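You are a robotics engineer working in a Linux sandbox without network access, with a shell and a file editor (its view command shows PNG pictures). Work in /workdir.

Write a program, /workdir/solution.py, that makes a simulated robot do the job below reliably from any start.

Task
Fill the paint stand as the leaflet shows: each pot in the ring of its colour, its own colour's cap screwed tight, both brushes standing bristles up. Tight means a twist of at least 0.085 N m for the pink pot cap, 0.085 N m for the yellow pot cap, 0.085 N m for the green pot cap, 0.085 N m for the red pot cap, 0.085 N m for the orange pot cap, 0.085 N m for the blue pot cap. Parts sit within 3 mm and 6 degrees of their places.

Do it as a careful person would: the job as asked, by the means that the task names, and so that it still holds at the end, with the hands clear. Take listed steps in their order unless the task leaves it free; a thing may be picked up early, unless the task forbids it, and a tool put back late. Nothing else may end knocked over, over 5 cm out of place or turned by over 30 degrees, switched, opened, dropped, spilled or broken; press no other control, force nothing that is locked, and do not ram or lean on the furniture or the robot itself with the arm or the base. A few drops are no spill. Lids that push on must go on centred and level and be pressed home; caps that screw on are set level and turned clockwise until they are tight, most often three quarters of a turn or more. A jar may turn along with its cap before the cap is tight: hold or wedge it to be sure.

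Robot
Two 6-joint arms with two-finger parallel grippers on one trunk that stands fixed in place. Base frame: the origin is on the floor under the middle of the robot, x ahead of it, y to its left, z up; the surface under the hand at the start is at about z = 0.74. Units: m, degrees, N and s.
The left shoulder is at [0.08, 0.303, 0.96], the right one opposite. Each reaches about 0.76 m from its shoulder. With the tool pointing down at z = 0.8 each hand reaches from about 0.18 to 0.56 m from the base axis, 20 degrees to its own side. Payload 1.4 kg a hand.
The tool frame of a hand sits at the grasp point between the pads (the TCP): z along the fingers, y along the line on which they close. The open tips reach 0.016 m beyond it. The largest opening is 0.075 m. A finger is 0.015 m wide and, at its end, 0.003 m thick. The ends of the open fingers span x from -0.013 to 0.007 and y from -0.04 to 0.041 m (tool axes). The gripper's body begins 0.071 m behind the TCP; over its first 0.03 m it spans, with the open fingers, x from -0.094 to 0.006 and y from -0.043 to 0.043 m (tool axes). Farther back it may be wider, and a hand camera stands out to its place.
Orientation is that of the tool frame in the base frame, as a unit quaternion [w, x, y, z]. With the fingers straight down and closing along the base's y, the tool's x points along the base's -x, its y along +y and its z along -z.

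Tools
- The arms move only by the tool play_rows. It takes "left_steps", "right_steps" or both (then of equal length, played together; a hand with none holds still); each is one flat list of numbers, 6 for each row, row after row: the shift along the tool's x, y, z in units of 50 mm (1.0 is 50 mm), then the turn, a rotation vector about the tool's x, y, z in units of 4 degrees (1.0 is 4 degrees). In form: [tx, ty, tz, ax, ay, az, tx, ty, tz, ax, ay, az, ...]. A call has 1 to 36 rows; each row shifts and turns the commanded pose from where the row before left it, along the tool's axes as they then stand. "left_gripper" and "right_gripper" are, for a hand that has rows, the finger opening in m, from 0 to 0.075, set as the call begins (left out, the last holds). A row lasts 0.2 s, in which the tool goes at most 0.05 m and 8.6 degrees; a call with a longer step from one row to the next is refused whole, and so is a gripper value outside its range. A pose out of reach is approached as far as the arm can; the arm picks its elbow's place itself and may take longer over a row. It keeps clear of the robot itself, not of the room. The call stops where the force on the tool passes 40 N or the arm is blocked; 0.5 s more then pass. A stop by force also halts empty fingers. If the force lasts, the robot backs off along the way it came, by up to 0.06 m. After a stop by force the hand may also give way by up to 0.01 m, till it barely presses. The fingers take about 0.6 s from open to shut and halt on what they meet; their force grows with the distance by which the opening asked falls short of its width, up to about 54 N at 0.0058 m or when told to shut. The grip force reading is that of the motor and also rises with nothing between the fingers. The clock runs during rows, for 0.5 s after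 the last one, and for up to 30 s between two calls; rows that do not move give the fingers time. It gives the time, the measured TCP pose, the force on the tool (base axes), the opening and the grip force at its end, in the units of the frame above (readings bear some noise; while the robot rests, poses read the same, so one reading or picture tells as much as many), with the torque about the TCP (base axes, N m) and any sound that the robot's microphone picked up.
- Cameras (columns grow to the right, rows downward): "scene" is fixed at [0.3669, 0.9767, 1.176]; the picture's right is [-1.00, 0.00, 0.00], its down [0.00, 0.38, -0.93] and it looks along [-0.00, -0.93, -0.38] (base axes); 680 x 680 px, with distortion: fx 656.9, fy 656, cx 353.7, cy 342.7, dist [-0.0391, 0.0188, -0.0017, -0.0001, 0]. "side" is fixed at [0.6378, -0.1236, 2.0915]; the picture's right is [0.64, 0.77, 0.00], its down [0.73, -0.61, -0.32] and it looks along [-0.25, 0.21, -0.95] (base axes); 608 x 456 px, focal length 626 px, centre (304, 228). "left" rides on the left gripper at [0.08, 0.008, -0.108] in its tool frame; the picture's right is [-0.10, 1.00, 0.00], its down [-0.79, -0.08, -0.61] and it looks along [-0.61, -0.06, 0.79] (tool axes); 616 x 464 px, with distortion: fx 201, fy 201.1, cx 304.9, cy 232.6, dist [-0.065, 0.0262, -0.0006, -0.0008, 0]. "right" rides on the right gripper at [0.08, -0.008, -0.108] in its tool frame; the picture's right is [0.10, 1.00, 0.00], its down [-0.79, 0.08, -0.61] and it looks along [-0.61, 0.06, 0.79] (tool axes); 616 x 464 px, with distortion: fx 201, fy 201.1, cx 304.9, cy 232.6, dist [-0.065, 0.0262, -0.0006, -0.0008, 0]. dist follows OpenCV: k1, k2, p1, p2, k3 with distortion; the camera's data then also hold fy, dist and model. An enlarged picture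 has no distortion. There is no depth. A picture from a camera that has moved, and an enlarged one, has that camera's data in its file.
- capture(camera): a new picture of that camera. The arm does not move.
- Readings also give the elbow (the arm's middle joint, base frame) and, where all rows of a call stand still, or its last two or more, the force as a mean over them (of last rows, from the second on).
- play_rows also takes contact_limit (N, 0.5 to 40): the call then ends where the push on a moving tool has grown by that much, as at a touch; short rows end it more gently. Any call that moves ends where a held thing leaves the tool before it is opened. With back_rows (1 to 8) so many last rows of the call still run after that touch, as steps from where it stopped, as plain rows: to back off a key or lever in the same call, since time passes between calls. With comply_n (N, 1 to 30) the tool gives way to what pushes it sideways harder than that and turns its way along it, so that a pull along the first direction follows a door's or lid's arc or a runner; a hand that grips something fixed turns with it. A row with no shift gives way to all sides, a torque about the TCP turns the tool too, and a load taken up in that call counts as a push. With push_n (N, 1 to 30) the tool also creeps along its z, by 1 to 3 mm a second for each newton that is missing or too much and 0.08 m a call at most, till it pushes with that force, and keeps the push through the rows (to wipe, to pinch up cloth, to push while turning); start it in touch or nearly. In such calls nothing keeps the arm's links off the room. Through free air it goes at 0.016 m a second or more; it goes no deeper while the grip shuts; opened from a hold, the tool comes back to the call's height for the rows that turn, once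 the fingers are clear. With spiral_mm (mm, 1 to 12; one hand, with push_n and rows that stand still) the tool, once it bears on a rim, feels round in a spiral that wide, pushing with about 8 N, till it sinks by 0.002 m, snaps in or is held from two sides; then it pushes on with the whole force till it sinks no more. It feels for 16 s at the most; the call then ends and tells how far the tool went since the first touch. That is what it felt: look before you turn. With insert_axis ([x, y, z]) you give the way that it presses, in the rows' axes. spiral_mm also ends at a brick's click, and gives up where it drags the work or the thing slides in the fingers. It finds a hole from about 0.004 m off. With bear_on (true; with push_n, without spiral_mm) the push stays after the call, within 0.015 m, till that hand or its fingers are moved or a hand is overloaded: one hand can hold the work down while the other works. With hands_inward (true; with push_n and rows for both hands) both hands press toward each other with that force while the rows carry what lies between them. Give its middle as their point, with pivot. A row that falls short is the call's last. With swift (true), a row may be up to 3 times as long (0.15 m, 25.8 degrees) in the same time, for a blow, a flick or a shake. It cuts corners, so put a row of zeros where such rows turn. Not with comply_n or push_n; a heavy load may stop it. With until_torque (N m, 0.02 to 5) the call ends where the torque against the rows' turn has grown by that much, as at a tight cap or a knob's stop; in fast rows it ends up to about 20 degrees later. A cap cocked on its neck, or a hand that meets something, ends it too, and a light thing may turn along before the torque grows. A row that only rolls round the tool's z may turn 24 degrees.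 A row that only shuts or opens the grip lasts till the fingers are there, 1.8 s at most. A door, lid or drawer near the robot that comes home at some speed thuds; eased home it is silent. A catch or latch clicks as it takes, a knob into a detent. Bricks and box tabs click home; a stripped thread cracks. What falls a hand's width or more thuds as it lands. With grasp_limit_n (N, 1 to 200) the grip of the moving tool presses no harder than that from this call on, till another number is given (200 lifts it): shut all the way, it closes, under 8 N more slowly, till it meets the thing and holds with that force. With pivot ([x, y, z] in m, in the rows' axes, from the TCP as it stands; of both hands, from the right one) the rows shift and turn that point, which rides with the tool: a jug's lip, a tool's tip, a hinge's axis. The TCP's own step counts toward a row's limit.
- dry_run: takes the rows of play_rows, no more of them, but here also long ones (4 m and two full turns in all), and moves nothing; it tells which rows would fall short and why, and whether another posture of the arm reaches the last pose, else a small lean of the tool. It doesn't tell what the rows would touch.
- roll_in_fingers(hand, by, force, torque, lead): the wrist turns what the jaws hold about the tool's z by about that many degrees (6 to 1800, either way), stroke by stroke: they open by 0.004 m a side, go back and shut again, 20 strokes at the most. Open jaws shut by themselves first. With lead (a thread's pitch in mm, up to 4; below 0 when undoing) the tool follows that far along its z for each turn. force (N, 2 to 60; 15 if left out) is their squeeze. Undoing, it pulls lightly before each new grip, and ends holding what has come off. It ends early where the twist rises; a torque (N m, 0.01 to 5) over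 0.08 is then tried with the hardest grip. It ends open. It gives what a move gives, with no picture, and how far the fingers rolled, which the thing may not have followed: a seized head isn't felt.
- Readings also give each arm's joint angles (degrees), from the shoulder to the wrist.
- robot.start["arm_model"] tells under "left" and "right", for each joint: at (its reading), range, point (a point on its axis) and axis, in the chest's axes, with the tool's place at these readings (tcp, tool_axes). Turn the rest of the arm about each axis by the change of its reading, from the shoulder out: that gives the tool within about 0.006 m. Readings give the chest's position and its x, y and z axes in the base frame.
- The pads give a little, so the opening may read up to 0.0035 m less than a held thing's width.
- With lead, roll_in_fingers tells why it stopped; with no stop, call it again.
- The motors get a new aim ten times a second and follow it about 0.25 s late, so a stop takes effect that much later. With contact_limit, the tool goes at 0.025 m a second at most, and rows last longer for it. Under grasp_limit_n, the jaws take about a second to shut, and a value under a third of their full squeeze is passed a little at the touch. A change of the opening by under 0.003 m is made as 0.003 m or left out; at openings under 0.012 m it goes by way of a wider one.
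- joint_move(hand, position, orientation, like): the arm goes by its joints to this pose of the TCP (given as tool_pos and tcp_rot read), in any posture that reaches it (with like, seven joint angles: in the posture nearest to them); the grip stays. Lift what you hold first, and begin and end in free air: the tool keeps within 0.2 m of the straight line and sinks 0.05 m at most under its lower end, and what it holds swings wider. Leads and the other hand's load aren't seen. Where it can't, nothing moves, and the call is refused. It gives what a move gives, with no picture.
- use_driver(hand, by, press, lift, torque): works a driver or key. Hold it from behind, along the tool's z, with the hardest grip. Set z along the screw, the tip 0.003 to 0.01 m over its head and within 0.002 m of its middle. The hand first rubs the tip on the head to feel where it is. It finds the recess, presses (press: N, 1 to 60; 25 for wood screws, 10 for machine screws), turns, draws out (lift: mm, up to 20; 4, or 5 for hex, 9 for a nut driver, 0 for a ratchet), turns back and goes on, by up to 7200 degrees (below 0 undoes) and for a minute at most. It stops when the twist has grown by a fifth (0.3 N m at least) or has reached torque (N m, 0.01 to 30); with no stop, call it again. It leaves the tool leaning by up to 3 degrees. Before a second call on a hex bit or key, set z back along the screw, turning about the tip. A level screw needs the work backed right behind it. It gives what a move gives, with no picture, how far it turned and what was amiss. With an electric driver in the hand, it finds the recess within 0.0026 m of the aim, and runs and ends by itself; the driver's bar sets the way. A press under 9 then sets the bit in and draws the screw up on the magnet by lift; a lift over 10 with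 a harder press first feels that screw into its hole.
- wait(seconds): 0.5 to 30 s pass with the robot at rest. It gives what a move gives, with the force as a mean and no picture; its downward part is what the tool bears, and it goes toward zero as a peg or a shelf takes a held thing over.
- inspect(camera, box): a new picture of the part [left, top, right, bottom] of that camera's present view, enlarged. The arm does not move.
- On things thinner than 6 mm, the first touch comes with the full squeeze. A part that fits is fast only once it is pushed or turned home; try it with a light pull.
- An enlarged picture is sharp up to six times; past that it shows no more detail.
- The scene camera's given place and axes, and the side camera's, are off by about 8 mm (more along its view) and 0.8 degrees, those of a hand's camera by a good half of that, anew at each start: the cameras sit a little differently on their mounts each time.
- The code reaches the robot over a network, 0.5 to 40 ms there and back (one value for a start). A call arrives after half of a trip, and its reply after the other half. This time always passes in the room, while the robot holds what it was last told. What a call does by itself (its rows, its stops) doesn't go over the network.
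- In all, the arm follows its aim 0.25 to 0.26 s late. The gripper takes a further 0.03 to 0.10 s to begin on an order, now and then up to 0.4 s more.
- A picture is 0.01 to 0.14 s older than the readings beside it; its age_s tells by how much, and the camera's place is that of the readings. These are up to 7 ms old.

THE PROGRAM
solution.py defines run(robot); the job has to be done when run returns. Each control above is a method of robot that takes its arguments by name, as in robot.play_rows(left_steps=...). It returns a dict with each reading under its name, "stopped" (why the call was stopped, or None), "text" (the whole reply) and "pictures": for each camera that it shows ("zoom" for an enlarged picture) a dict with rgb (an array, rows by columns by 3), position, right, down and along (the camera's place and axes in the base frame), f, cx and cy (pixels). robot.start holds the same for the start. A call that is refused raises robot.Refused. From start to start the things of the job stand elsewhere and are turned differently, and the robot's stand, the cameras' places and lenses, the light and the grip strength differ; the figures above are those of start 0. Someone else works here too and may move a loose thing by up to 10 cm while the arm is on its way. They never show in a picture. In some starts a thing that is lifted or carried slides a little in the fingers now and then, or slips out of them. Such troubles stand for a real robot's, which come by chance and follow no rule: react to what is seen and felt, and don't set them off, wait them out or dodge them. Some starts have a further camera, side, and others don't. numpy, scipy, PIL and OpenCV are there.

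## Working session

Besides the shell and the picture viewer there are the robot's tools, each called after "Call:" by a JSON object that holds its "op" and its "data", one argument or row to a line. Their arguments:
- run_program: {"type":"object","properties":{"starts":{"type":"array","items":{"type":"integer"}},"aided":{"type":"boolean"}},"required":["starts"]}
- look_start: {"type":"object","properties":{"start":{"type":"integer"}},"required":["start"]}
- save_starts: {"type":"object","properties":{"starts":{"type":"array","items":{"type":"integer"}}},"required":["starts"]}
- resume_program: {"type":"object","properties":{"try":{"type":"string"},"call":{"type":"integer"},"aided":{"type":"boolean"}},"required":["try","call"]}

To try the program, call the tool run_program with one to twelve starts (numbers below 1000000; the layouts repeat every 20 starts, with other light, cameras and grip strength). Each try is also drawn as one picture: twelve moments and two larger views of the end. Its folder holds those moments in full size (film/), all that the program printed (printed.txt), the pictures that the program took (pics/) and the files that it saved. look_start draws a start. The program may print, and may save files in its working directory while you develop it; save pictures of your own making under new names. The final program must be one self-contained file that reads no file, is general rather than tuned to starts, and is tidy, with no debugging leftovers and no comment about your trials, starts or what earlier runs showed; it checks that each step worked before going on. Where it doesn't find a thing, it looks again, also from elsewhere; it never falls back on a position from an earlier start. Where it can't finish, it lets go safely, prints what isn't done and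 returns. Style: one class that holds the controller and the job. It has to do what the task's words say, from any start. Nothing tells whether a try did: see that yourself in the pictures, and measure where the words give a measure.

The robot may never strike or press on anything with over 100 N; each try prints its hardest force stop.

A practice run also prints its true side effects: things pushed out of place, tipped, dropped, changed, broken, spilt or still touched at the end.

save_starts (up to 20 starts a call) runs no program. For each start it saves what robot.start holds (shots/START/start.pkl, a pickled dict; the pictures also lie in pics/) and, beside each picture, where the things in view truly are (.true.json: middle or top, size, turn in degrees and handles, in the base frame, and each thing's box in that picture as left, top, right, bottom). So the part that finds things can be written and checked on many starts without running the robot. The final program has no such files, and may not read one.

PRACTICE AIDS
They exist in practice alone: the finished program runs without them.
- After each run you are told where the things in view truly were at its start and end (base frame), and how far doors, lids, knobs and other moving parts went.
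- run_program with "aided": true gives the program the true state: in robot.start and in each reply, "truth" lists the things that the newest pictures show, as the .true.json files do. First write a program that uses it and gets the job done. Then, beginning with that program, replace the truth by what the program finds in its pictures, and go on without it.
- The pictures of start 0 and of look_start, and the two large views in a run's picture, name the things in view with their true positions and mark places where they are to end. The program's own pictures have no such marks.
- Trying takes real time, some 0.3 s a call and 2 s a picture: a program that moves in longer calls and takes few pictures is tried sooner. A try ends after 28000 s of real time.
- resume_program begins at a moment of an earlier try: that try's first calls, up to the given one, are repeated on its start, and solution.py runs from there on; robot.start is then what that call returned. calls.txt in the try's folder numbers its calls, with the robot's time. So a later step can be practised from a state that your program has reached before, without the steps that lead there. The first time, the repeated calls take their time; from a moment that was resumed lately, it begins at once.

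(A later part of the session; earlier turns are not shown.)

```bash
cd /workdir && cat src/10_geometry.py src/20_vision.py
```

```text
"""Fills the paint stand in the leaflet's order: six pots, six caps, two brushes."""
from itertools import product
from types import SimpleNamespace

import cv2
import numpy as np
from scipy.linalg import block_diag
from scipy.ndimage import gaussian_filter1d
from scipy.optimize import least_squares, linear_sum_assignment, minimize
from scipy.spatial.transform import Rotation

DEG = np.pi / 180
MM = 0.001
UP = np.array([0.0, 0.0, 1.0])
NO_FORCE = np.zeros(3)
HANDS = ("left", "right")
Setback = RuntimeError  # raised where a step did not work and has to be tried again

# The arms. Joints: base, shoulder, elbow, wrist pitch, wrist yaw, roll.
BASE = {"left": np.array([0.06, 0.3, 0.96]), "right": np.array([0.06, -0.3, 0.96])}
SHOULDER, UPPER_ARM, FOREARM, WRIST = 0.02, 0.264, np.array([0.245, 0.0, 0.06]), 0.074
WRIST_TO_TCP = np.array([-0.044, 0.0, -0.1663])
TOOL_DOWN = np.diag([-1.0, 1.0, -1.0])
JOINT_RANGE = np.array([[-148, 148], [-88, 118], [14, 175], [-88, 88], [-88, 88], [-118, 118]]) * DEG
JOINT_LAG = np.array([0.25, 0.55, 0.35, 0.25, 0.38, 0.28]) * DEG
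LEAST_ELBOW = 38 * DEG
BEAM_X, BEAM_Z = 0.175, 0.86
STIFFNESS = np.array([80.0, 80.0, 80.0, 10.0, 10.0, 10.0])
BACKLASH = np.r_[[0.07 * DEG] * 6, [0] * 6, [0.3 * MM] * 3, [0] * 3]

# The hands, in the tool's frame. Balls (x, y, z, radius) cover them; a finger's y counts from its pad.
TIP_CORNER = np.array([5.0, 1.5, 16.0]) * MM
PAD = np.array([-1.0, 0.0, 11.0]) * MM
FINGER_BALLS = np.array([[2, 2, 13, 3], [-4, 2, 13, 3], [1, 3, 3, 5], [-9, 3, 2, 5], [0, 5, -10, 7],
                         [-15, 5, -10, 7], [-2, 7, -25, 9], [-28, 7, -25, 9], [-5, 12, -48, 14],
                         [-50, 9, -45, 13], [-90, 9, -50, 13]]) * MM
BODY_BALLS = np.array([[85, 0, -115, 19], [50, 0, -115, 12], [15, 0, -115, 12], [-15, 0, -85, 25],
                       [-80, 0, -85, 28], [-44, 0, -130, 35]]) * MM

# The stand, in its own frame: the origin is the middle of its top.
TABLE_Z, TRAY_Z, TRAY_RIM_Z, STAND_Z = 0.74, 0.745, 0.76, 0.774
STAND_HALF = np.array([0.145, 0.075])
STAND_DOUBT, STAND_CREEP = np.array([0.05, 0.05, 0.3]), np.array([0.1 * MM, 0.1 * MM, 0.03 * DEG])
WELLS = {"green": (0.064, 0.034), "yellow": (0.0, 0.034), "pink": (-0.064, 0.034),
         "blue": (0.064, -0.034), "orange": (0.0, -0.034), "red": (-0.064, -0.034)}
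BRUSH_HOLES = ((0.122, 0.034), (-0.122, 0.034))
FREE_CORNERS = ((0.118, -0.042), (-0.118, -0.042))
RING_OUTER, RING_INNER, HOLE_RADIUS = 24.55 * MM, 18.1 * MM, 7.65 * MM
RING_HUE = {"pink": 47, "yellow": -87, "green": -162, "red": 10, "orange": -37, "blue": 114}

# The parts are round. Heights on them count from the middle of their foot.
LENGTH = {"pot": 0.036, "cap": 0.012, "brush": 0.136}
RADIUS = {"pot": 0.016, "cap": 0.016, "brush": 0.007}
OPENING = {"pot": 0.048, "cap": 0.046, "brush": 0.032}
SEAT = {"pot": -0.013, "cap": 0.014, "brush": -0.027}
RIM, THREAD_START = 0.023, 0.017
HANDLE_GRIP, FERRULE_GRIP, BRUSH_REST_Z = 0.045, 0.098, 0.762

# How the hands work. An approach is the turn and tilt that a hand prefers; each setback brings on the next.
# A lookout is a distance from the arm's base, a turn inward and a tilt.
GRIP_FORCE, PRESS_FORCE, WEDGE_FORCE, TIGHT = 20, 26, 10, 0.085
HOOK_TILT, HOOK_OFFSET = 5 * DEG, 2.5 * MM
APPROACHES = np.array([[0, 15], [30, 25], [-30, 8], [-30, 25], [30, 8], [55, 15], [-55, 15]]) * DEG
LOOKOUTS = ((0.25, 0, -8), (0.42, 0, 10), (0.42, 30, 10), (0.26, 35, -8), (0.49, 5, 25), (0.49, 35, 25),
            (0.38, -30, 10), (0.34, 65, 5))

# Each paint's range of hues and least saturation, and the lines on each part that pictures are matched with:
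# (radius, height, which half) for circles, (radius, from height, to height) for sides, in millimetres.
PAINTS = {"green": (-175, -115, 0.3), "yellow": (-105, -73, 0.62), "orange": (-73, -22, 0.58), "red": (-22, 15, 0.42),
          "pink": (15, 43, 0.4), "purple": (38, 75, 0.3), "blue": (85, 140, 0.27)}
WOOD = np.array([0.18, -0.29])
CIRCLES = {"pot": ((14.35, 35.5, "far"), (16.1, 19.05, "near"), (15.7, 4.55, "near")),
           "cap": ((11.3, 12.0, "whole"), (14.95, 11.5, "far"), (15.6, 0.3, "near")),
           "brush": ((5.5, 0.0, "near"), (6.2, 88.0, "band"))}
ROUGHLY = np.array([10, 10, 6])
SIDES = {"pot": (14.35, 34, 35), "cap": (15.68, 1, 9), "brush": (7.0, 4, 72)}


# ---------------------------------------------------------------- geometry

def rot_x(a):
    c, s = np.cos(a), np.sin(a)
    return np.array([[1, 0, 0], [0, c, -s], [0, s, c]])


def rot_y(a):
    c, s = np.cos(a), np.sin(a)
    return np.array([[c, 0, s], [0, 1, 0], [-s, 0, c]])


def rot_z(a):
    c, s = np.cos(a), np.sin(a)
    return np.array([[c, -s, 0], [s, c, 0], [0, 0, 1]])


def rot(vector):
    return cv2.Rodrigues(np.asarray(vector, float))[0]


def rotvec(matrix):
    return Rotation.from_matrix(matrix).as_rotvec()


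def norm(v):
    return np.linalg.norm(v, axis=-1)


def unit(v):
    return v / (norm(v)[..., None] + 1e-12)


def wrap(angle):
    return (angle + np.pi) % (2 * np.pi) - np.pi


def align(a, b):
    """The smallest rotation that takes the direction a to the direction b."""
    axis = np.cross(a, b)
    return rot(unit(axis) * np.arctan2(norm(axis), a @ b))


def tool(heading, tilt):
    """Fingers closing level, facing along heading, tilted forward from straight down."""
    return rot_z(heading) @ rot_y(-tilt) @ TOOL_DOWN


def grasp_pose(foot, axis, height, tilt, heading):
    """The tool's pose with the pads at this height on a part, tilted from the part's axis."""
    R = align(UP, axis) @ tool(heading, tilt)
    return foot + height * axis - R @ PAD, R


def grasps(kind):
    """The grasps that suit a kind of part: the pads' height on it and the tool's tilt."""
    if kind == "brush":
        return [(FERRULE_GRIP, tilt) for tilt in np.arange(45, 76, 5) * DEG]
    lowest = 0.016 if kind == "pot" else 0.001
    return [(lowest + 0.005 * np.cos(tilt) + 0.007 * np.sin(tilt), tilt) for tilt in np.arange(0, 56, 5) * DEG]


def facing(direction):
    return np.array([np.cos(direction), np.sin(direction), 0.0])


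def other(hand):
    return HANDS[1 - HANDS.index(hand)]


def bearing(hand, point):
    return np.arctan2(point[1] - BASE[hand][1], point[0] - BASE[hand][0])


def forward(hand, q):
    """The tool's place and axes, with a point on each joint's axis and that axis."""
    turret = rot_z(q[0])
    shoulder = BASE[hand] + turret[:, 0] * SHOULDER
    elbow = shoulder + (turret @ rot_y(q[1]))[:, 2] * UPPER_ARM
    knuckle = elbow + turret @ rot_y(q[1] + q[2] - np.pi / 2) @ FOREARM
    pitched = turret @ rot_y(q[1] + q[2] + q[3] - np.pi)
    wrist = knuckle - pitched[:, 2] * WRIST
    flange = pitched @ rot_x(q[4]) @ rot_z(q[5])
    points = np.array([BASE[hand], shoulder, elbow, knuckle, wrist, wrist])
    axes = np.array([UP, turret[:, 1], turret[:, 1], turret[:, 1], pitched[:, 0], flange[:, 2]])
    return wrist + flange @ WRIST_TO_TCP, flange @ TOOL_DOWN, points, axes


def jacobian(hand, q, offset=np.zeros(3)):
    """How the joints move and turn a point that rides with the tool."""
    p, R, points, axes = forward(hand, q)
    return np.vstack([np.cross(axes, p + R @ offset - points).T, axes.T])


def inverse(hand, p, R, margin=0.0):
    """The joint angles for a tool pose, or None where the arm cannot take it."""
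    flange = R @ TOOL_DOWN
    w = p - flange @ WRIST_TO_TCP - BASE[hand]
    turret = np.arctan2(w[1], w[0])
    n = rot_z(-turret) @ flange
    pitch = np.arctan2(n[0, 2], n[2, 2])
    out, up = np.hypot(w[0], w[1]) + WRIST * np.sin(pitch) - SHOULDER, w[2] + WRIST * np.cos(pitch)
    fore = np.hypot(FOREARM[0], FOREARM[2])
    cosine = (out ** 2 + up ** 2 - UPPER_ARM ** 2 - fore ** 2) / (2 * UPPER_ARM * fore)
    if abs(cosine) > 1:
        return None
    bend = np.arccos(cosine)
    shoulder = np.arctan2(out, up) - np.arctan2(fore * np.sin(bend), UPPER_ARM + fore * cosine)
    elbow = bend + np.arctan2(FOREARM[2], FOREARM[0])
    q = np.array([turret, shoulder, elbow, pitch + np.pi - shoulder - elbow,
                  -np.arcsin(np.clip(n[1, 2], -1, 1)), np.arctan2(n[1, 0], n[1, 1])])
    inside = (q > JOINT_RANGE[:, 0] + margin) & (q < JOINT_RANGE[:, 1] - margin)
    return q if inside.all() else None


def joint_steps(hand, start, end):
    """Even steps from one set of joint angles to another, one for each row."""
    way = norm(forward(hand, end)[0] - forward(hand, start)[0])
    count = int(np.ceil(max(way / 0.03, np.abs(end - start).max() / (6 * DEG)) - 0.02))
    return [start + (end - start) * (step + 1) / count for step in range(count)]


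def weight_torques(hand, q):
    """Roughly what the arm's weight asks of each joint, less its usual value (N m)."""
    _, R, points, axes = forward(hand, q)
    centres = np.vstack([(points[1:4] + points[2:5]) / 2, points[4] + R[:, 2] * 0.06])
    moments = np.cross(centres[None] - points[:, None], -9.8 * UP) @ axes[:, :, None]
    masses = np.array([[0, 0, 0, 0], [1.2, 1, 0.45, 1], [0, 1, 0.45, 1], [0, 0, 0.45, 1],
                       [0, 0, 0, 1], [0, 0, 0, 0]])
    return (masses * moments[..., 0]).sum(1) - [0, 9.5, 5, 0.4, 0, 0]


def bent_pose(hand, q, errors):
    """Where the fingers truly are, given joint zeros, sag and a fixed offset of the hand."""
    p, R = forward(hand, q + errors[:6] + errors[6:12] * weight_torques(hand, q))[:2]
    return p + R @ errors[12:15], R @ rot(errors[15:18])


def hand_balls(p, R, opening):
    """Balls that cover both fingers and then the rest of the hand."""
    finger = FINGER_BALLS + [0, opening / 2, 0, 0]
    balls = np.vstack([finger, finger * [1, -1, 1, 1], BODY_BALLS])
    return np.c_[p + balls[:, :3] @ R.T, balls[:, 3]]


def make_part(kind, colour, place):
    """A part's record. It lies at foot and axis, or sits at held_foot and held_axis in the frame of a hand.

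    home is its place in the stand's frame, and spot is where it is there, once it has been put in."""
    return SimpleNamespace(kind=kind, colour=colour, name=f"{colour} {kind}", home=np.r_[place, SEAT[kind]],
                           foot=None, axis=UP, hand=None, held_foot=None, held_axis=None,
                           origin=None, onward=[], spot=None, misses=0, tight=kind != "cap", done=False)


def distance_to_part(points, kind, foot, axis):
    along = (points - foot) @ axis
    beside = norm(points - foot - along[:, None] * axis) - RADIUS[kind]
    beyond = np.abs(along - LENGTH[kind] / 2) - LENGTH[kind] / 2
    return np.hypot(np.maximum(beside, 0), np.maximum(beyond, 0))


def read_pose(reply, hand):
    w, x, y, z = reply[hand + "_tcp_rot"]
    return np.array(reply[hand + "_tool_pos"], float), Rotation.from_quat([x, y, z, w]).as_matrix()


def read_joints(reply, hand):
    """The joint readings, sharpened by the finer reading of the tool's pose."""
    q = (np.array(reply[hand + "_joint angles"])[[0, 1, 3, 4, 5, 6]] - [0, 0, 0, 0, 90, 0]) * DEG
    q *= [-1, 1, 1, 1, 1, 1] if hand == "left" else [1, 1, 1, 1, -1, -1]
    (p, R), (p0, R0) = read_pose(reply, hand), forward(hand, q)[:2]
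    weights = np.repeat([1 / (0.08 * MM), 1 / (0.06 * DEG)], 3)
    rows = np.vstack([jacobian(hand, q) * weights[:, None], np.eye(6) / (0.035 * DEG)])
    misses = np.r_[np.r_[p - p0, rotvec(R @ R0.T)] * weights, np.zeros(6)]
    return q + np.linalg.lstsq(rows, misses, rcond=None)[0]


# ---------------------------------------------------------------- pictures

def make_view(picture, p, R, cast):
    """A picture with its lens, its colour cast and the best known place and axes of its camera."""
    return SimpleNamespace(rgb=picture["rgb"].astype(np.float32), p=p, R=R, cast=cast,
                           f=np.array([picture["f"], picture.get("fy", picture["f"])]),
                           centre=np.array([picture["cx"], picture["cy"]]) - 0.5,
                           dist=np.array(picture.get("dist", np.zeros(5)))[:4])


def pixels(view, points):
    """Pixels of points that are given in the camera's frame."""
    depth = np.maximum(points[..., 2], 1e-3)
    x, y = np.clip(points[..., 0] / depth, -4, 4), np.clip(points[..., 1] / depth, -4, 4)
    k1, k2, p1, p2 = view.dist
    r2 = x * x + y * y
    gain = 1 + k1 * r2 + k2 * r2 * r2
    return np.stack([x * gain + 2 * p1 * x * y + p2 * (r2 + 2 * x * x),
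                     y * gain + p1 * (r2 + 2 * y * y) + 2 * p2 * x * y], -1) * view.f + view.centre


def project(view, points):
    return pixels(view, (points - view.p) @ view.R)


def sample(view, uv):
    """The colours at these pixels; black outside the picture."""
    grid = uv.astype(np.float32).reshape(-1, uv.shape[-2], 2)
    return cv2.remap(view.rgb, grid, None, cv2.INTER_LINEAR).reshape(*uv.shape[:-1], 3)


def chroma(rgb):
    """Red and blue over green, as logarithms: brightness drops out, a colour cast is a shift."""
    level = np.log(rgb + 8.0)
    return np.stack([level[..., 0] - level[..., 1], level[..., 2] - level[..., 1]], -1)


def wood_chroma(rgb, cast):
    """The tint of the wood among these colours."""
    rgb = rgb.reshape(-1, 3)[::7]
    tints, wood = chroma(rgb[rgb[:, 1] > 60]), WOOD + cast
    for radius in (0.13, 0.1, 0.07):
        near = tints[norm(tints - wood) < radius]
        if len(near) > 100:
            wood = np.median(near, 0)
    return wood


def along_hue(tints, degrees):
    """How far tints go along a hue, and how far they lie beside it."""
    c, s = np.cos(degrees * DEG), np.sin(degrees * DEG)
    return tints @ [c, s], np.abs(tints @ [-s, c])


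def circle(count):
    angles = np.arange(count) * 2 * np.pi / count
    return np.stack([np.cos(angles), np.sin(angles), np.zeros(count)], 1)


def find_edges(view, uv, normals, reach, gap, fits):
    """Looks along each normal for the sharpest step whose two sides pass fits(before, after).

    reach and gap are in pixels. Gives each step's distance from uv, NaN where there is none."""
    count, index = len(uv), np.arange(61)[None]
    half = np.broadcast_to(reach + gap, count)[:, None]
    spacing = half / 30
    colours = sample(view, uv[:, None] + ((index - 30) * spacing)[..., None] * normals[:, None])
    side = np.maximum(np.round(np.broadcast_to(gap, count)[:, None] / spacing).astype(int), 1)
    rows = np.arange(count)[:, None]
    before, after = colours[rows, np.clip(index - side, 0, 60)], colours[rows, np.clip(index + side, 0, 60)]
    valid = fits(before, after) & (index >= side) & (index <= 60 - side)
    valid &= (before.max(-1) > 0) & (after.max(-1) > 0)
    strength = norm(gaussian_filter1d(colours, 1.5, axis=1, order=1)) * valid
    best = strength.argmax(1)[:, None]
    a, b = before[rows, best], after[rows, best]
    share = ((colours - b) * (a - b)).sum(-1) / (((a - b) ** 2).sum(-1) + 1)
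    offset = best - side - 30.5 + (share * (np.abs(index - best) <= side)).sum(1, keepdims=True)
    return np.where(strength.max(1) > 0, (offset * spacing)[:, 0], np.nan)


def outline_normals(view, points, tangents, outward):
    """Pixels of outline points (camera frame), their outward normals and the pixels per metre."""
    uv = pixels(view, points)
    along = pixels(view, points + 1e-4 * tangents) - uv
    normals = unit(np.stack([along[:, 1], -along[:, 0]], 1))
    scale = (normals * (pixels(view, points + 1e-4 * outward) - uv)).sum(1) / 1e-4
    return uv, normals * np.sign(scale)[:, None], np.abs(scale)


def ring_mask(rgb, wood, colour):
    along, beside = along_hue(chroma(rgb) - wood, RING_HUE[colour])
    return (along > (0.45 if colour == "blue" else 0.28)) & (beside < 0.45 * along) & (rgb.max(-1) > 45)


def ring_scores(rgb, wood, colour, step):
    """For a picture of the stand's plane: how much each place looks like that ring's middle."""
    size = int(0.03 / step)
    radius = np.hypot(*np.mgrid[-size:size + 1, -size:size + 1]) * step
    band = (radius > RING_INNER) & (radius < RING_OUTER)
    rest = (radius < RING_INNER - 3 * MM) | ((radius > RING_OUTER + 2 * MM) & (radius < 0.03))
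    kernel = (band / band.sum() - rest / rest.sum()).astype(np.float32)
    mask = ring_mask(rgb, wood, colour).astype(np.float32)
    return cv2.filter2D(mask, -1, kernel, borderType=cv2.BORDER_CONSTANT)


def spot_stand(view):
    """The stand's rough place (x, y, turn) and how well its rings match, from any view."""
    step = 2.5 * MM
    xs, ys = np.arange(0.15, 0.85, step), np.arange(-0.4, 0.45, step)
    grid = np.stack([*np.meshgrid(xs, ys), np.full((len(ys), len(xs)), STAND_Z)], -1)
    rgb = sample(view, project(view, grid))
    wood = wood_chroma(rgb, view.cast)
    scores = {colour: cv2.dilate(np.maximum(ring_scores(rgb, wood, colour, step), 0), np.ones((7, 7)))
              for colour in WELLS}
    best = (0.0, None)
    for turn in np.arange(0, 360, 4) * DEG:
        total = 0
        for colour, well in WELLS.items():
            shift = np.c_[np.eye(2), -rot_z(turn)[:2, :2] @ well / step]
            total = total + cv2.warpAffine(scores[colour], shift, (len(xs), len(ys)))
        total = cv2.GaussianBlur(total, (0, 0), 1.5)
        row, column = np.unravel_index(total.argmax(), total.shape)
        if total[row, column] > best[0]:
            best = (total[row, column], np.array([xs[column], ys[row], turn]))
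    return best


def match_rings(view, R, t, wood):
    """Shifts the stand's pose in the camera's frame till the rings lie on their colours."""
    step = 2 * MM
    x, y = np.meshgrid(np.arange(-70, 71) * step, np.arange(-55, 56) * step)
    grid = np.stack([x, y, 0 * x], -1)
    uv = pixels(view, grid @ R.T + t)
    rgb, model, seen = sample(view, uv), [], []
    for colour, (wx, wy) in WELLS.items():
        scores = ring_scores(rgb, wood, colour, step) * (np.hypot(x - wx, y - wy) < 0.035)
        peak = np.unravel_index(scores.argmax(), scores.shape)
        if scores[peak] > 0.25:
            model.append([wx, wy, 0])
            seen.append(uv[peak])
    if len(model) < 2:
        return R, t

    def misses(d):
        off = pixels(view, model @ (rot(d[:3]) @ R).T + t + d[3:]) - seen
        return np.r_[off.ravel() * 150 / view.f[0], d[:3] / 0.04, d[3:] / 0.01]

    d = least_squares(misses, np.zeros(6), loss="soft_l1").x
    return rot(d[:3]) @ R, t + d[3:]


def ring_edges(view, R, t, reach, wood):
    """Points of the rings' and holes' edges: in the stand's frame, in the picture, and their normals."""
    spokes, found = circle(48), []
    edges = [(colour, well, *edge) for colour, well in WELLS.items()
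             for edge in ((RING_OUTER, 1, 2 * MM), (RING_INNER, -1, MM))]
    for colour, middle, radius, sign, gap in edges + [(None, hole, HOLE_RADIUS, 1, MM) for hole in BRUSH_HOLES]:
        def fits(within, beyond):
            bare = (norm(chroma(beyond) - wood) < 0.27) & (beyond.min(-1) > 25)
            if colour:
                return bare & ring_mask(within, wood, colour) & (beyond.sum(-1) > 0.8 * within.sum(-1))
            return bare & (within.sum(-1) < 0.7 * beyond.sum(-1)) & (within[..., 2] < within[..., 1] + 3)

        model = np.r_[middle, 0] + radius * spokes
        points = model @ R.T + t
        uv, normals, scale = outline_normals(view, points, np.cross(UP, spokes) @ R.T, sign * spokes @ R.T)
        offset = find_edges(view, uv, normals, np.clip(reach * scale, 2, 40), np.clip(gap * scale, 1.2, 4), fits)
        keep = ~np.isnan(offset) & (points[:, 2] > 0.02) & (scale > 330)
        found.append(np.c_[model, uv + (offset[:, None] + 0.35) * normals, normals][keep])
    return np.vstack(found)


def fit_stand(view, place, axes, rough):
    """The stand's pose in the camera's frame, with the fit's information matrix, or None."""
    R, t, wood = view.R.T @ axes, view.R.T @ (place - view.p), wood_chroma(view.rgb, view.cast)
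    if rough:
        R, t = match_rings(view, R, t, wood)
    for reach, scale in ((4 * MM, 2.0), (2 * MM, 1.0), (MM, 0.5)):
        edges = ring_edges(view, R, t, reach, wood)
        if len(edges) < 28:
            return None

        def misses(d):
            off = pixels(view, edges[:, :3] @ (rot(d[:3]) @ R).T + t + d[3:]) - edges[:, 3:5]
            return np.r_[(off * edges[:, 5:]).sum(1), d[:3] / 0.05, d[3:] / 0.02]

        fit = least_squares(misses, np.zeros(6), loss="cauchy", f_scale=scale, x_scale=[1, 1, 1, 0.1, 0.1, 0.1])
        R, t = rot(fit.x[:3]) @ R, t + fit.x[3:]
    good = np.abs(fit.fun[:-6]) < 0.8
    if good.sum() < 28 or good.mean() < 0.55:
        return None
    return R, t, fit.jac.T @ fit.jac


def find_tip(view, guess, ahead):
    """The pixel of a fingertip's end near the guess; ahead is the way that the finger points."""
    size = int(view.f[0] * 0.1)
    across = np.array([-ahead[1], ahead[0]])
    a, b = np.mgrid[-size:size + 1, -size:size + 1]
    rgb = cv2.GaussianBlur(sample(view, guess - a[..., None] * ahead + b[..., None] * across), (0, 0), 0.8)
    level = rgb.max(-1)
    dark = np.percentile(level[-size // 3:], 10)
    light = np.percentile(level[:size], 70)
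    mask = cv2.morphologyEx((level < dark + 0.4 * (light - dark)).astype(np.uint8), cv2.MORPH_OPEN, np.ones((5, 5)))
    labels = cv2.connectedComponents(mask)[1]
    if light < 2 * dark or not labels[-1].any():
        return None
    finger = labels == np.bincount(labels[-1][labels[-1] > 0]).argmax()
    top, millimetre = finger.any(1).argmax(), view.f[0] / 145
    columns = np.nonzero(finger[top + 1:top + int(1.5 * millimetre)])[1]
    if top == 0 or not len(columns) or np.ptp(columns) > 6 * millimetre:
        return None
    return guess + (size - top + 0.5) * ahead + (columns.mean() - size) * across
```

```bash
cd /workdir && cat src/30_parts.py src/40_control.py
```

```text
def paint_mask(rgb, cast, colour, strength=1.0):
    (low, high, least), tints = PAINTS[colour], chroma(rgb) - cast
    hue = np.arctan2(tints[..., 1], tints[..., 0]) / DEG
    return (hue > low) & (hue < high) & (norm(tints) > least * strength)


def plan_view(view, height, centre, half, step):
    """The picture laid flat on a level plane: the plane's points and their colours."""
    offsets = np.arange(-half, half, step)
    x, y = np.meshgrid(centre[0] + offsets, centre[1] + offsets)
    grid = np.stack([x, y, np.full_like(x, height)], -1)
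    ahead = ((grid - view.p) @ view.R)[..., 2:] > 0.02
    return grid, sample(view, project(view, grid)) * ahead


def ring_mean(mask, inner, outer, step, weight=None):
    """For each pixel, the mean of a mask over a ring round it; weight is a function of the direction."""
    size = int(outer / step) + 1
    y, x = np.mgrid[-size:size + 1, -size:size + 1] * step
    band = (np.hypot(x, y) >= inner) & (np.hypot(x, y) <= outer)
    kernel = band / band.sum() * (weight(np.arctan2(y, x)) if weight else 1)
    return cv2.filter2D(mask.astype(np.float32), -1, kernel.astype(np.float32), borderType=cv2.BORDER_CONSTANT)


def spot_upright(view, kind, colours, floor, centre, half):
    """For each colour, the best match for a pot or cap that stands at this height: score and foot."""
    step = 1.25 * MM
    grid, rgb = plan_view(view, floor + LENGTH[kind], centre, half + 0.02, step)
    away, whole = unit((grid - view.p)[..., :2]), ring_mean(rgb.max(-1) > 0, 0, 0.018, step) > 0.97
    level, plain = rgb.max(-1) / np.percentile(view.rgb[::4, ::4].max(-1), 80), norm(chroma(rgb) - view.cast) < 0.5
    black, glare, found = plain & (level < 0.45), plain & (level > 0.3), {}
    for colour in colours:
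        paint = paint_mask(rgb, view.cast, colour, 1.5 if kind == "pot" else 0.9)
        if kind == "pot":
            # The mouth is all paint, or glare within paint; beyond it and beside it there is none.
            mouth = (ring_mean(paint, 0.0095, 0.0135, step) + ring_mean(paint | glare, 0, 0.0095, step)) / 2
            beyond = [ring_mean(paint, 0.016, 0.02, step, weight) for weight in (None, np.cos, np.sin)]
            score = mouth - beyond[0] - beyond[1] * away[..., 0] - beyond[2] * away[..., 1]
        else:
            # A coloured and white label in a black rim.
            label = np.minimum(ring_mean(paint, 0, 0.0115, step) / 0.35, 1) * ring_mean(~black, 0, 0.0105, step)
            score = label * ring_mean(black, 0.0128, 0.015, step)
        peak = np.unravel_index((score * whole).argmax(), score.shape)
        found[colour] = (score[peak] * whole[peak], grid[peak] - LENGTH[kind] * UP)
    return found


def spot_brushes(view, height, centre, half):
    """The foot and axis of each brush that lies at this height."""
    step = 1.25 * MM
    grid, rgb = plan_view(view, height, centre, half, step)
    mask = cv2.morphologyEx(paint_mask(rgb, view.cast, "purple").astype(np.uint8), cv2.MORPH_OPEN, np.ones((3, 3)))
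    count, labels = cv2.connectedComponents(mask)
    found = []
    for label in range(1, count):
        points = grid[labels == label]
        if not 700 < len(points) * (step / MM) ** 2 < 2500:
            continue
        middle = points.mean(0)
        axis, across = np.linalg.svd(points - middle, full_matrices=False)[2][:2]
        along = (points - middle) @ axis
        if not 0.07 < np.ptp(along) < 0.11 or np.ptp((points - middle) @ across) > 0.03:
            continue

        def stands_out(sign):
            line = middle + np.outer(sign * np.linspace(0.055, 0.085, 12), axis)
            strips = np.log(sample(view, project(view, line + np.array([-0.013, 0, 0.013])[:, None, None] * across)) + 8)
            return np.minimum(norm(strips[1] - strips[0]), norm(strips[1] - strips[2])).mean()

        axis = axis * max((1, -1), key=stands_out)
        found.append((middle - 0.044 * axis, axis))
    return found


def outline(kind, foot, axis):
    """A part's lines as seen from the origin: its frame, then rows of (point, tangent, outward, line)."""
    toward = unit(axis * (foot @ axis) - foot)
    frame = np.c_[toward, np.cross(axis, toward), axis]
    radius, low, high = np.array(SIDES[kind]) * MM
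    grazing = np.arccos(min(radius / (-foot @ toward), 0.95))
    rows = []
    for index, (r, height, half) in enumerate(CIRCLES[kind]):
        spokes = circle(56)
        near = spokes[:, 0] > np.cos(grazing)
        spokes = spokes[{"whole": near | ~near, "far": ~near}.get(half, near)]
        outward = spokes * (half != "band") + UP * {"whole": 0, "near": -1}.get(half, 1)
        rows.append(np.c_[(r * spokes + height * UP) * MM, np.cross(UP, spokes), unit(outward), np.full(len(spokes), index)])
    for side in (facing(grazing), facing(-grazing)):
        rows.append([np.r_[radius * side + height * UP, UP, side, -1]
                     for height in np.linspace(low, high, int((high - low) / (2 * MM)) + 2)])
    return frame, np.vstack(rows)


def edge_test(view, kind, colour, lines):
    """Tells from the colours inside and outside whether a step is one of these lines of a part."""
    line = lines[:, None]

    def fits(inside, outside):
        ratio = (inside.max(-1) + 6) / (outside.max(-1) + 6)
        plain_inside, plain_outside = (norm(chroma(rgb) - view.cast) < 0.5 for rgb in (inside, outside))
        if kind == "cap":
            return np.where(line == 0, (ratio > 1.3) & plain_outside, plain_inside & (ratio < 0.65))
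        painted, bare = paint_mask(inside, view.cast, colour), ~paint_mask(outside, view.cast, colour)
        if kind == "brush":
            return painted & bare
        # A pot's lines: its rim, the coloured band on its label, and the lower end of its label or paint.
        change = chroma(inside) - chroma(outside)
        along, beside = along_hue(change, np.mean(PAINTS[colour][:2]))
        band = (along > np.maximum(0.2, beside)) & plain_outside & (ratio < 1.3)
        lettering = (ratio > 1.5) | (ratio < 0.6) & (norm(change) < 0.1)
        return np.select([line == 1, line == 2], [band, ~lettering & (norm(inside - outside) > 10)],
                         (painted | (ratio < 0.5)) & bare)
    return fits


def match_lines(view, kind, colour, foot, axis, slack, lean, hidden, reaches):
    """Draws a part's lines onto the edges in a picture, looking less far round them at each pass.

    Gives the count of points that match (0 if the main lines do not), the foot and the axis."""
    guess, upright = (foot - view.p) @ view.R, axis @ view.R
    d, sideways = np.zeros(5), outline(kind, guess, upright)[0][:, :2]
    for reach in reaches:
        turn = rot(sideways @ d[3:])
        frame, rows = outline(kind, guess + d[:3], turn @ upright)
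        rows = rows[rows[:, 2] >= hidden]
        points, tangents, outward = (rows[:, first:first + 3] @ frame.T for first in (0, 3, 6))
        uv, normals, density = outline_normals(view, guess + d[:3] + points, tangents, outward)
        sharpness = view.f[0] / norm(guess + d[:3] + points)
        gap = np.clip(0.7 * MM * np.maximum(density, 0.4 * sharpness), 1.2, 5)
        offset = find_edges(view, uv, normals, np.maximum(reach * sharpness, 1.5), gap, edge_test(view, kind, colour, rows[:, 9]))
        seen = ~np.isnan(offset)
        if seen.sum() < 15:
            return 0, foot, axis
        model, found = points[seen] @ turn, (uv + offset[:, None] * normals)[seen]

        def misses(d):
            off = pixels(view, guess + d[:3] + model @ rot(sideways @ d[3:]).T) - found
            return (off * normals[seen]).sum(1) / sharpness[seen]

        def costs(d):
            relative = misses(d) / (0.22 * reach)
            return np.r_[0.35 * np.sign(relative) * np.sqrt(np.log1p(relative ** 2)), view.R @ d[:3] / slack, d[3:] / lean]

        d = least_squares(costs, d, x_scale=[MM, MM, MM, DEG, DEG]).x
    good = np.zeros(len(rows), bool)
    good[seen] = np.abs(misses(d)) < np.maximum(0.35 * MM, 0.8 / sharpness[seen])
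    view.dbgs = getattr(view, "dbgs", []) + [(rows, uv, normals, offset, sharpness, good, seen, misses(d))]  #DBG
    shares = {line: good[rows[:, 9] == line].mean() for line in set(rows[:, 9])}
    sound = shares[-1 if kind == "brush" else 0] > 0.45 and (kind != "pot" or hidden or shares[1] + shares[2] > 0.4)
    return good.sum() * sound, view.p + view.R @ (guess + d[:3]), view.R @ rot(sideways @ d[3:]) @ upright


def fit_part(view, kind, colour, foot, axis, slack, lean, hidden=0.0):
    """A part's foot and axis as a picture shows them, from a guess, or None.

    slack is how far the foot may be off along the base's axes, lean how far the axis may be,
    and hidden how deep the part stands in a hole."""
    reaches = np.array([10, 6, 3, 1.5, 0.8]) * MM
    fits = [match_lines(view, kind, colour, foot, axis, slack, lean, hidden, reaches[first:]) for first in (2, 1, 0)]
    count, foot, axis = max(fits, key=lambda fit: fit[0])
    return (foot, axis) if count else None

class PaintStandJob:
    """The controller of both arms and the job that it does."""

    def __init__(self, robot):
        self.robot = robot
        self.now = robot.start
        self.aim, self.mount, self.lens = {}, {}, {}
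        for hand in HANDS:
            p, R = self.aim[hand] = read_pose(robot.start, hand)
            picture = robot.start["pictures"][hand]
            axes = Rotation.from_matrix(np.c_[picture["right"], picture["down"], picture["along"]]).as_matrix()
            self.mount[hand] = (R.T @ (picture["position"] - p), R.T @ axes)
            self.lens[hand] = make_view(picture, None, None, None)
        self.parts = [make_part(kind, colour, well) for kind in ("pot", "cap") for colour, well in WELLS.items()]
        self.parts += [make_part("brush", "purple", hole) for hole in BRUSH_HOLES]
        self.stand_found = False
        self.approach = APPROACHES[0]
        self.cast = dict.fromkeys(HANDS, np.zeros(2))
        self.parked = dict.fromkeys(HANDS, False)
        self.pressing = dict.fromkeys(HANDS, NO_FORCE)
        # What is learnt from the rings: 18 errors of each arm, then the stand's x, y and turn.
        arm = np.r_[[0.5 * DEG] + [1.5 * DEG] * 5, [0, 0.1 * DEG, 0.3 * DEG, 0.3 * DEG, 0.3 * DEG, 0],
                    [4 * MM] * 3, DEG, DEG, 2 * DEG]
        self.state = np.zeros(39)
        self.doubt = np.diag(np.r_[arm, arm, STAND_DOUBT] ** 2)
        self.backlash = dict.fromkeys(HANDS, np.zeros(18))

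    # ------------------------------------------------------------ where things are

    def errors(self, hand, state=None):
        first = 18 * HANDS.index(hand)
        return self.state[first:first + 18] + self.backlash[hand] if state is None else state[first:first + 18]

    def joints(self, hand):
        return read_joints(self.now, hand)

    def pose(self, hand):
        """The true place and axes of the fingers."""
        return bent_pose(hand, self.joints(hand), self.errors(hand))

    def joints_for(self, hand, p, R, margin=1.5 * DEG):
        """The joint readings at which the fingers truly take this pose, or None."""
        read_p, read_R = p, R
        for _ in range(4):
            q = inverse(hand, read_p, read_R, -10 * DEG)
            if q is None:
                read_p = read_p + 0.01 * unit(BASE[hand] - read_p)
                continue
            true_p, true_R = bent_pose(hand, q, self.errors(hand))
            read_p, read_R = read_p + p - true_p, R @ true_R.T @ read_R
        return None if q is None else inverse(hand, read_p, read_R, margin)

    def stand(self, state=None):
        x, y, turn = (self.state if state is None else state)[36:]
        return np.array([x, y, STAND_Z]), rot_z(turn)

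    def on_stand(self, spot, height=None):
        place, axes = self.stand()
        return place + axes @ (spot if height is None else np.r_[spot[:2], height])

    def in_stand_frame(self, point):
        place, axes = self.stand()
        return (point - place) @ axes

    def load(self, hand):
        return next((part for part in self.parts if part.hand == hand), None)

    def held_pose(self, hand):
        """The true foot and axis of what a hand holds."""
        (p, R), part = self.pose(hand), self.load(hand)
        return p + R @ part.held_foot, R @ part.held_axis

    def held_grasp(self, part):
        return (PAD - part.held_foot) @ part.held_axis, np.arctan2(-part.held_axis[0], -part.held_axis[2])

    def carry_pose(self, part, foot, axis, heading):
        """The pose of the hand that brings the part in it to this foot and axis."""
        R = grasp_pose(foot, axis, *self.held_grasp(part), heading)[1]
        R = align(R @ part.held_axis, axis) @ R
        return foot - R @ part.held_foot, R

    def clearance(self, hand, p, R, opening, target=None):
        """How far the hand stays from all but its target; with no target, its load counts too."""
        balls, load = hand_balls(p, R, opening), self.load(hand)
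        if load and not target:
            line = load.held_foot + np.outer(np.linspace(0.3 * RADIUS[load.kind], LENGTH[load.kind], 9), load.held_axis)
            balls = np.vstack([balls, np.c_[p + line @ R.T, np.full(9, RADIUS[load.kind])]])
        centres, radii, fingers = balls[:, :3], balls[:, 3], np.arange(len(balls)) < 2 * len(FINGER_BALLS)
        gaps = [np.where(fingers & (target is not None), 1.0, centres[:, 2] - TRAY_RIM_Z - radii)]
        gaps.append(norm(np.maximum(centres[:, ::2] - [BEAM_X, BEAM_Z], 0)) - radii)
        if self.stand_found:
            local = self.in_stand_frame(centres)
            gap = norm(np.maximum(np.c_[np.abs(local[:, :2]) - STAND_HALF, local[:, 2]], 0)) - radii
            gaps.append(gap[~fingers | (local[:, 2] < 0)] if target else gap)
        for part in self.parts:
            near_target = target and part.colour == target.colour and part.done and part.kind == "pot"
            if part.foot is not None and not part.hand and part is not target and not near_target:
                gaps.append(distance_to_part(centres, part.kind, part.foot, part.axis) - radii)
        return np.concatenate(gaps).min()

    # ------------------------------------------------------------ moving

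    def note(self, reply):
        """Takes in a reply's readings and checks that each hand still has its load."""
        self.now = reply
        for part in self.parts:
            if part.hand and reply[part.hand + "_width"] < RADIUS[part.kind]:
                part.hand = part.foot = None
                raise Setback(f"the {part.name} slipped out of the fingers")

    def play(self, hand, path):
        """Plays joint positions, one a row, and keeps track of the commanded pose."""
        (p, R), rows, aims = self.aim[hand], [], []
        for q in path:
            next_p, next_R = forward(hand, q)[:2]
            parts = int(max(norm(next_p - p) / 0.045, norm(rotvec(R.T @ next_R)) / (8 * DEG))) + 1
            for left in range(parts, 0, -1):
                shift = np.round(R.T @ (next_p - p) / left, 4)
                turn = np.round(rotvec(R.T @ next_R) / DEG / left, 2)
                p, R = p + R @ shift, R @ rot(turn * DEG)
                rows.append(np.r_[shift / 0.05, turn / 4])
                aims.append((p, R))
        for first in range(0, len(rows), 36):
            reply = self.robot.play_rows(**{hand + "_steps": np.ravel(rows[first:first + 36]).tolist()})
            self.aim[hand] = read_pose(reply, hand) if reply["stopped"] else aims[:first + 36][-1]
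            self.note(reply)
            if reply["stopped"]:
                return False
        return True

    def follow(self, hand, path, forces=None):
        """Follows joint positions. Each moving joint is led by what friction holds it back,
        and by what its spring needs to press with the given force."""
        here, led = self.joints(hand), []
        aimed = inverse(hand, *self.aim[hand], -10 * DEG)
        lead = np.clip(0 if aimed is None else aimed - here, -JOINT_LAG, JOINT_LAG)
        for q, force in zip(path, forces or [NO_FORCE] * len(path)):
            moving = np.abs(q - here) > 0.08 * DEG
            lead = np.where(moving, np.sign(q - here) * JOINT_LAG, lead * 0.5)
            here = np.where(moving, q, here)
            led.append(q + lead + jacobian(hand, q, PAD)[:3].T @ force / STIFFNESS)
        self.pressing[hand] = NO_FORCE
        arrived = self.play(hand, led + led[-1:] * 2)
        self.pressing[hand] = force * arrived
        return arrived

    def move(self, hand, stops, speed=0.05):
        """Goes straight from stop to stop. A stop is a true pose and the force to press with there."""
        (p, R), force, path, forces = self.pose(hand), self.pressing[hand], [self.joints(hand)], []
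        for next_p, next_R, next_force in stops:
            turn = rotvec(next_R @ R.T)
            count = max(norm(next_p - p) / (0.2 * speed), norm(turn) / (6 * DEG), norm(next_force - force) / 4, 1)
            for share in np.linspace(0, 1, int(np.ceil(count)) + 1)[1:]:
                q = self.joints_for(hand, p + (next_p - p) * share, rot(turn * share) @ R)
                if q is None:
                    raise Setback(f"the {hand} hand cannot reach {np.round(next_p, 3)}")
                rows = int(np.abs(q - path[-1])[:3].max() / (4 * DEG)) + 1
                path += list(np.linspace(path[-1], q, rows + 1)[1:])
                forces += [force + (next_force - force) * share] * rows
            p, R, force = next_p, next_R, next_force
        return self.follow(hand, path[1:], forces)

    def shift(self, hand, way):
        p, R = self.pose(hand)
        self.move(hand, [(p + way, R, NO_FORCE)])

    def carry(self, part, feet, heading, axis=UP, speed=0.05):
        self.move(part.hand, [(*self.carry_pose(part, foot, axis, heading), NO_FORCE) for foot in feet], speed)

    def above(self, hand, p, R, height):
        """The joints for a pose raised to this height, and drawn toward an easy one if it must be."""
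        toward = bearing(hand, p)
        easy, turn = BASE[hand] + 0.35 * facing(toward), rotvec(tool(toward, 30 * DEG) @ R.T)
        for share in np.arange(0, 1, 0.05):
            q = self.joints_for(hand, np.r_[(p + share * (easy - p))[:2], max(p[2], height)], rot(share * turn) @ R)
            if q is not None and (q[2] > LEAST_ELBOW or p[2] >= height):
                return q
        return None

    def travel(self, hand, p, R):
        """Goes to a true pose over everything on the table, no higher than is needed."""
        if not self.parked[other(hand)] and not self.load(other(hand)):
            self.park(other(hand))
        self.cross(hand, p, R)

    def cross(self, hand, p, R):
        self.backlash[hand] = np.zeros(18)
        here, goal, best = self.joints(hand), self.joints_for(hand, p, R), (-0.008, None)

        def gap(path):
            return min([self.clearance(hand, *bent_pose(hand, q, self.errors(hand)), self.now[hand + "_width"])
                        for q in path] + [0.018])

        for height in np.arange(0.83, 1.1, 0.025):
            up, over = self.above(hand, *self.pose(hand), height), self.above(hand, p, R, height)
            if goal is None or up is None or over is None or best[0] > -MM:
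                break
            legs = [joint_steps(hand, *ends) for ends in ((here, up), (up, over), (over, goal))]
            margin = min(gap(legs[0]) - gap([here]), gap([up] + legs[1]) - 0.018, gap(legs[2]) - gap([goal]))
            best = max(best, (margin, sum(legs, []) or [goal]), key=lambda way: way[0])
        if best[1] is None:
            raise Setback(f"the {hand} hand has no free way to {np.round(p, 3)}")
        self.parked[hand] = False
        if not self.follow(hand, best[1]):
            raise Setback(f"the {hand} hand met something on its way")

    def park(self, hand):
        """Takes a hand out to its own side, with its load upright."""
        outward, load = np.sign(BASE[hand][1]) * 45 * DEG, self.load(hand)
        tilt = np.clip(self.held_grasp(load)[1] if load else 15 * DEG, 0, 60 * DEG)
        self.cross(hand, BASE[hand] + (0.27 + 0.2 * np.sin(tilt)) * facing(outward), tool(outward, tilt))
        self.parked[hand] = True

    def grip(self, hand, opening, force=200):
        rows = 3 if opening else 6
        self.note(self.robot.play_rows(**{hand + "_steps": [0.0] * 6 * rows, hand + "_gripper": opening},
                                       grasp_limit_n=force))
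        return self.now[hand + "_width"]

    # ------------------------------------------------------------ looking

    def camera(self, hand):
        (p, R), (offset, axes) = self.pose(hand), self.mount[hand]
        return p + R @ offset, R @ axes

    def look(self, hand, points=None, margin=12):
        """A picture from a hand's camera, enlarged round these points if some are given."""
        p, R = self.camera(hand)
        if points is None:
            return make_view(self.robot.capture(camera=hand)["pictures"][hand], p, R, self.cast[hand])
        size = np.array(self.lens[hand].rgb.shape[1::-1])
        uv = np.clip(pixels(self.lens[hand], (np.array(points) - p) @ R), 0, size)
        share = np.clip(((np.ptp(uv, axis=0) + 2 * margin) / size).max(), 1 / 5.5, 0.7)
        corner = np.clip((uv.min(0) + uv.max(0) - share * size) / 2, 0, size * (1 - share))
        box = [int(v) for v in np.r_[corner, corner + share * size]]
        return make_view(self.robot.inspect(camera=hand, box=box)["pictures"]["zoom"], p, R, self.cast[hand])

    def find_fingertips(self, hand):
        """Finds where the camera truly sits, from the fingertips at several openings."""
        tips = []
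        for opening in (0.075, 0.055, 0.035, 0.02):
            width = self.grip(hand, opening)
            p, R = self.pose(hand)
            corners = [TIP_CORNER * [1, side, 1] + [0, side * width / 2, 0] for side in (-1, 1)]
            view = self.look(hand, [p + R @ corner for corner in corners], 22)
            for corner in corners:
                guess, behind = project(view, p + np.array([corner, corner - [0, 0, 0.01]]) @ R.T)
                found = find_tip(view, guess, unit(guess - behind))
                if found is not None:
                    tips.append((view, corner, found))
        offset, axes = self.mount[hand]

        def misses(d):
            return np.ravel([(pixels(view, (corner - offset - d[:3]) @ axes @ rot_z(d[3])) - found) * 145 / view.f[0]
                             for view, corner, found in tips])

        if len(tips) < 6:
            return False
        fit = least_squares(misses, np.zeros(4), loss="soft_l1", f_scale=0.1, x_scale=[MM, MM, MM, DEG])
        fit = least_squares(misses, fit.x, loss="cauchy", f_scale=0.2, x_scale=[MM, MM, MM, DEG])
        print("TIPS", hand, fit.x / [MM, MM, MM, DEG], np.round(fit.fun, 2))  #DBG
        if np.sum(norm(fit.fun.reshape(-1, 2)) < 0.4) < 6 or norm(fit.x[:3]) > 0.03:
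            return False
        self.mount[hand] = (offset + fit.x[:3], axes @ rot_z(fit.x[3]))
        return True

    def learn(self, hand, view, rough):
        """Fits the rings in a view and refines the arm's errors and the stand's place."""
        fit = fit_stand(view, *self.stand(), rough)
        if fit is None:
            print("unseen", end="\n" if rough else " ")  #DBG
            return False
        seen_R, seen_t, information = fit
        q, (offset, axes), first = self.joints(hand), self.mount[hand], 18 * HANDS.index(hand)

        def misses(state):
            (p, R), (place, turn) = bent_pose(hand, q, self.errors(hand, state)), self.stand(state)
            return np.r_[rotvec((R @ axes).T @ turn @ seen_R.T), (R @ axes).T @ (place - p - R @ offset) - seen_t]

        state = self.state
        for _ in range(3):
            miss = misses(state)
            slopes = np.array([(misses(state + 1e-6 * e) - miss) / 1e-6 for e in np.eye(39)]).T
            slack = slopes[:, first:first + 18] * BACKLASH
            spread = slopes @ self.doubt @ slopes.T + slack @ slack.T + 4 * np.linalg.inv(information)
            surprise = miss + slopes @ (self.state - state)
            weighted = np.linalg.solve(spread, surprise)
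            state = self.state - self.doubt @ slopes.T @ weighted
        print("LEARN", hand, int(rough), np.round(surprise[:3] / DEG, 2), np.round(surprise[3:] / MM, 1), round(surprise @ weighted, 1), np.round(state[36:] * [1, 1, 1 / DEG], 4))  #DBG
        if surprise @ weighted > 150:
            return False
        self.state, self.backlash[hand] = state, -BACKLASH * (slack.T @ weighted)
        self.doubt = self.doubt - self.doubt @ slopes.T @ np.linalg.solve(spread, slopes @ self.doubt)
        self.doubt[36:, 36:] += np.diag(STAND_CREEP ** 2)
        self.cast[hand] = 0.7 * view.cast + 0.3 * (wood_chroma(view.rgb[view.rgb.max(-1) < 245], view.cast) - WOOD)
        for part in self.parts:
            if part.spot is not None:
                part.foot = self.on_stand(part.spot)
        return True

    def sight(self, hand, spot=(0, 0), rough=False):
        """Looks at the rings and holes round a spot, to know just where this hand is over the stand."""
        corners = [self.on_stand((0.6 * spot[0] + x, y), 0) for x in (-0.09, 0.09) for y in (-0.06, 0.06)]
        view = self.look(hand, corners)
        print("SIGHT", self.robot.n, end=" ")  #DBG
        return self.learn(hand, view, rough) or self.learn(hand, view, not rough)

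    def check_stand(self, hand, spot=(0, 0)):
        if not self.sight(hand, spot):
            self.stand_found = False
            raise Setback("the stand is not seen where it was")

    def measure(self, hand, part, foot, axis, slack, lean=2 * DEG):
        """The foot and axis of a part that is expected here, from an enlarged picture, or None."""
        view = self.look(hand, [foot, foot + axis * LENGTH[part.kind]], 36)
        hidden = 0.0 if part.spot is None else -part.spot[2]
        found = fit_part(view, part.kind, part.colour, foot, axis, np.array(slack) * MM, lean, hidden)
        print("MEASURE", self.robot.n, part.name, slack, None if found is None else (np.round((found[0] - foot) / MM, 1), round(np.arccos(min(1, found[1] @ axis)) / DEG, 1)))  #DBG
        return found

    def measure_held(self, part, resting_z=None):
        """Sees how a part sits in the fingers. Where it rests on something, its height is known."""
        foot, axis = self.held_pose(part.hand)
        if resting_z is None:
            found = self.measure(part.hand, part, foot, axis, (5, 5, 5), 3 * DEG)
        else:
            found = self.measure(part.hand, part, np.r_[foot[:2], resting_z], axis, (3, 3, 0.05))
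        if found is not None:
            p, R = self.pose(part.hand)
            part.held_foot, part.held_axis = (found[0] - p) @ R, found[1] @ R
        return found is not None
```

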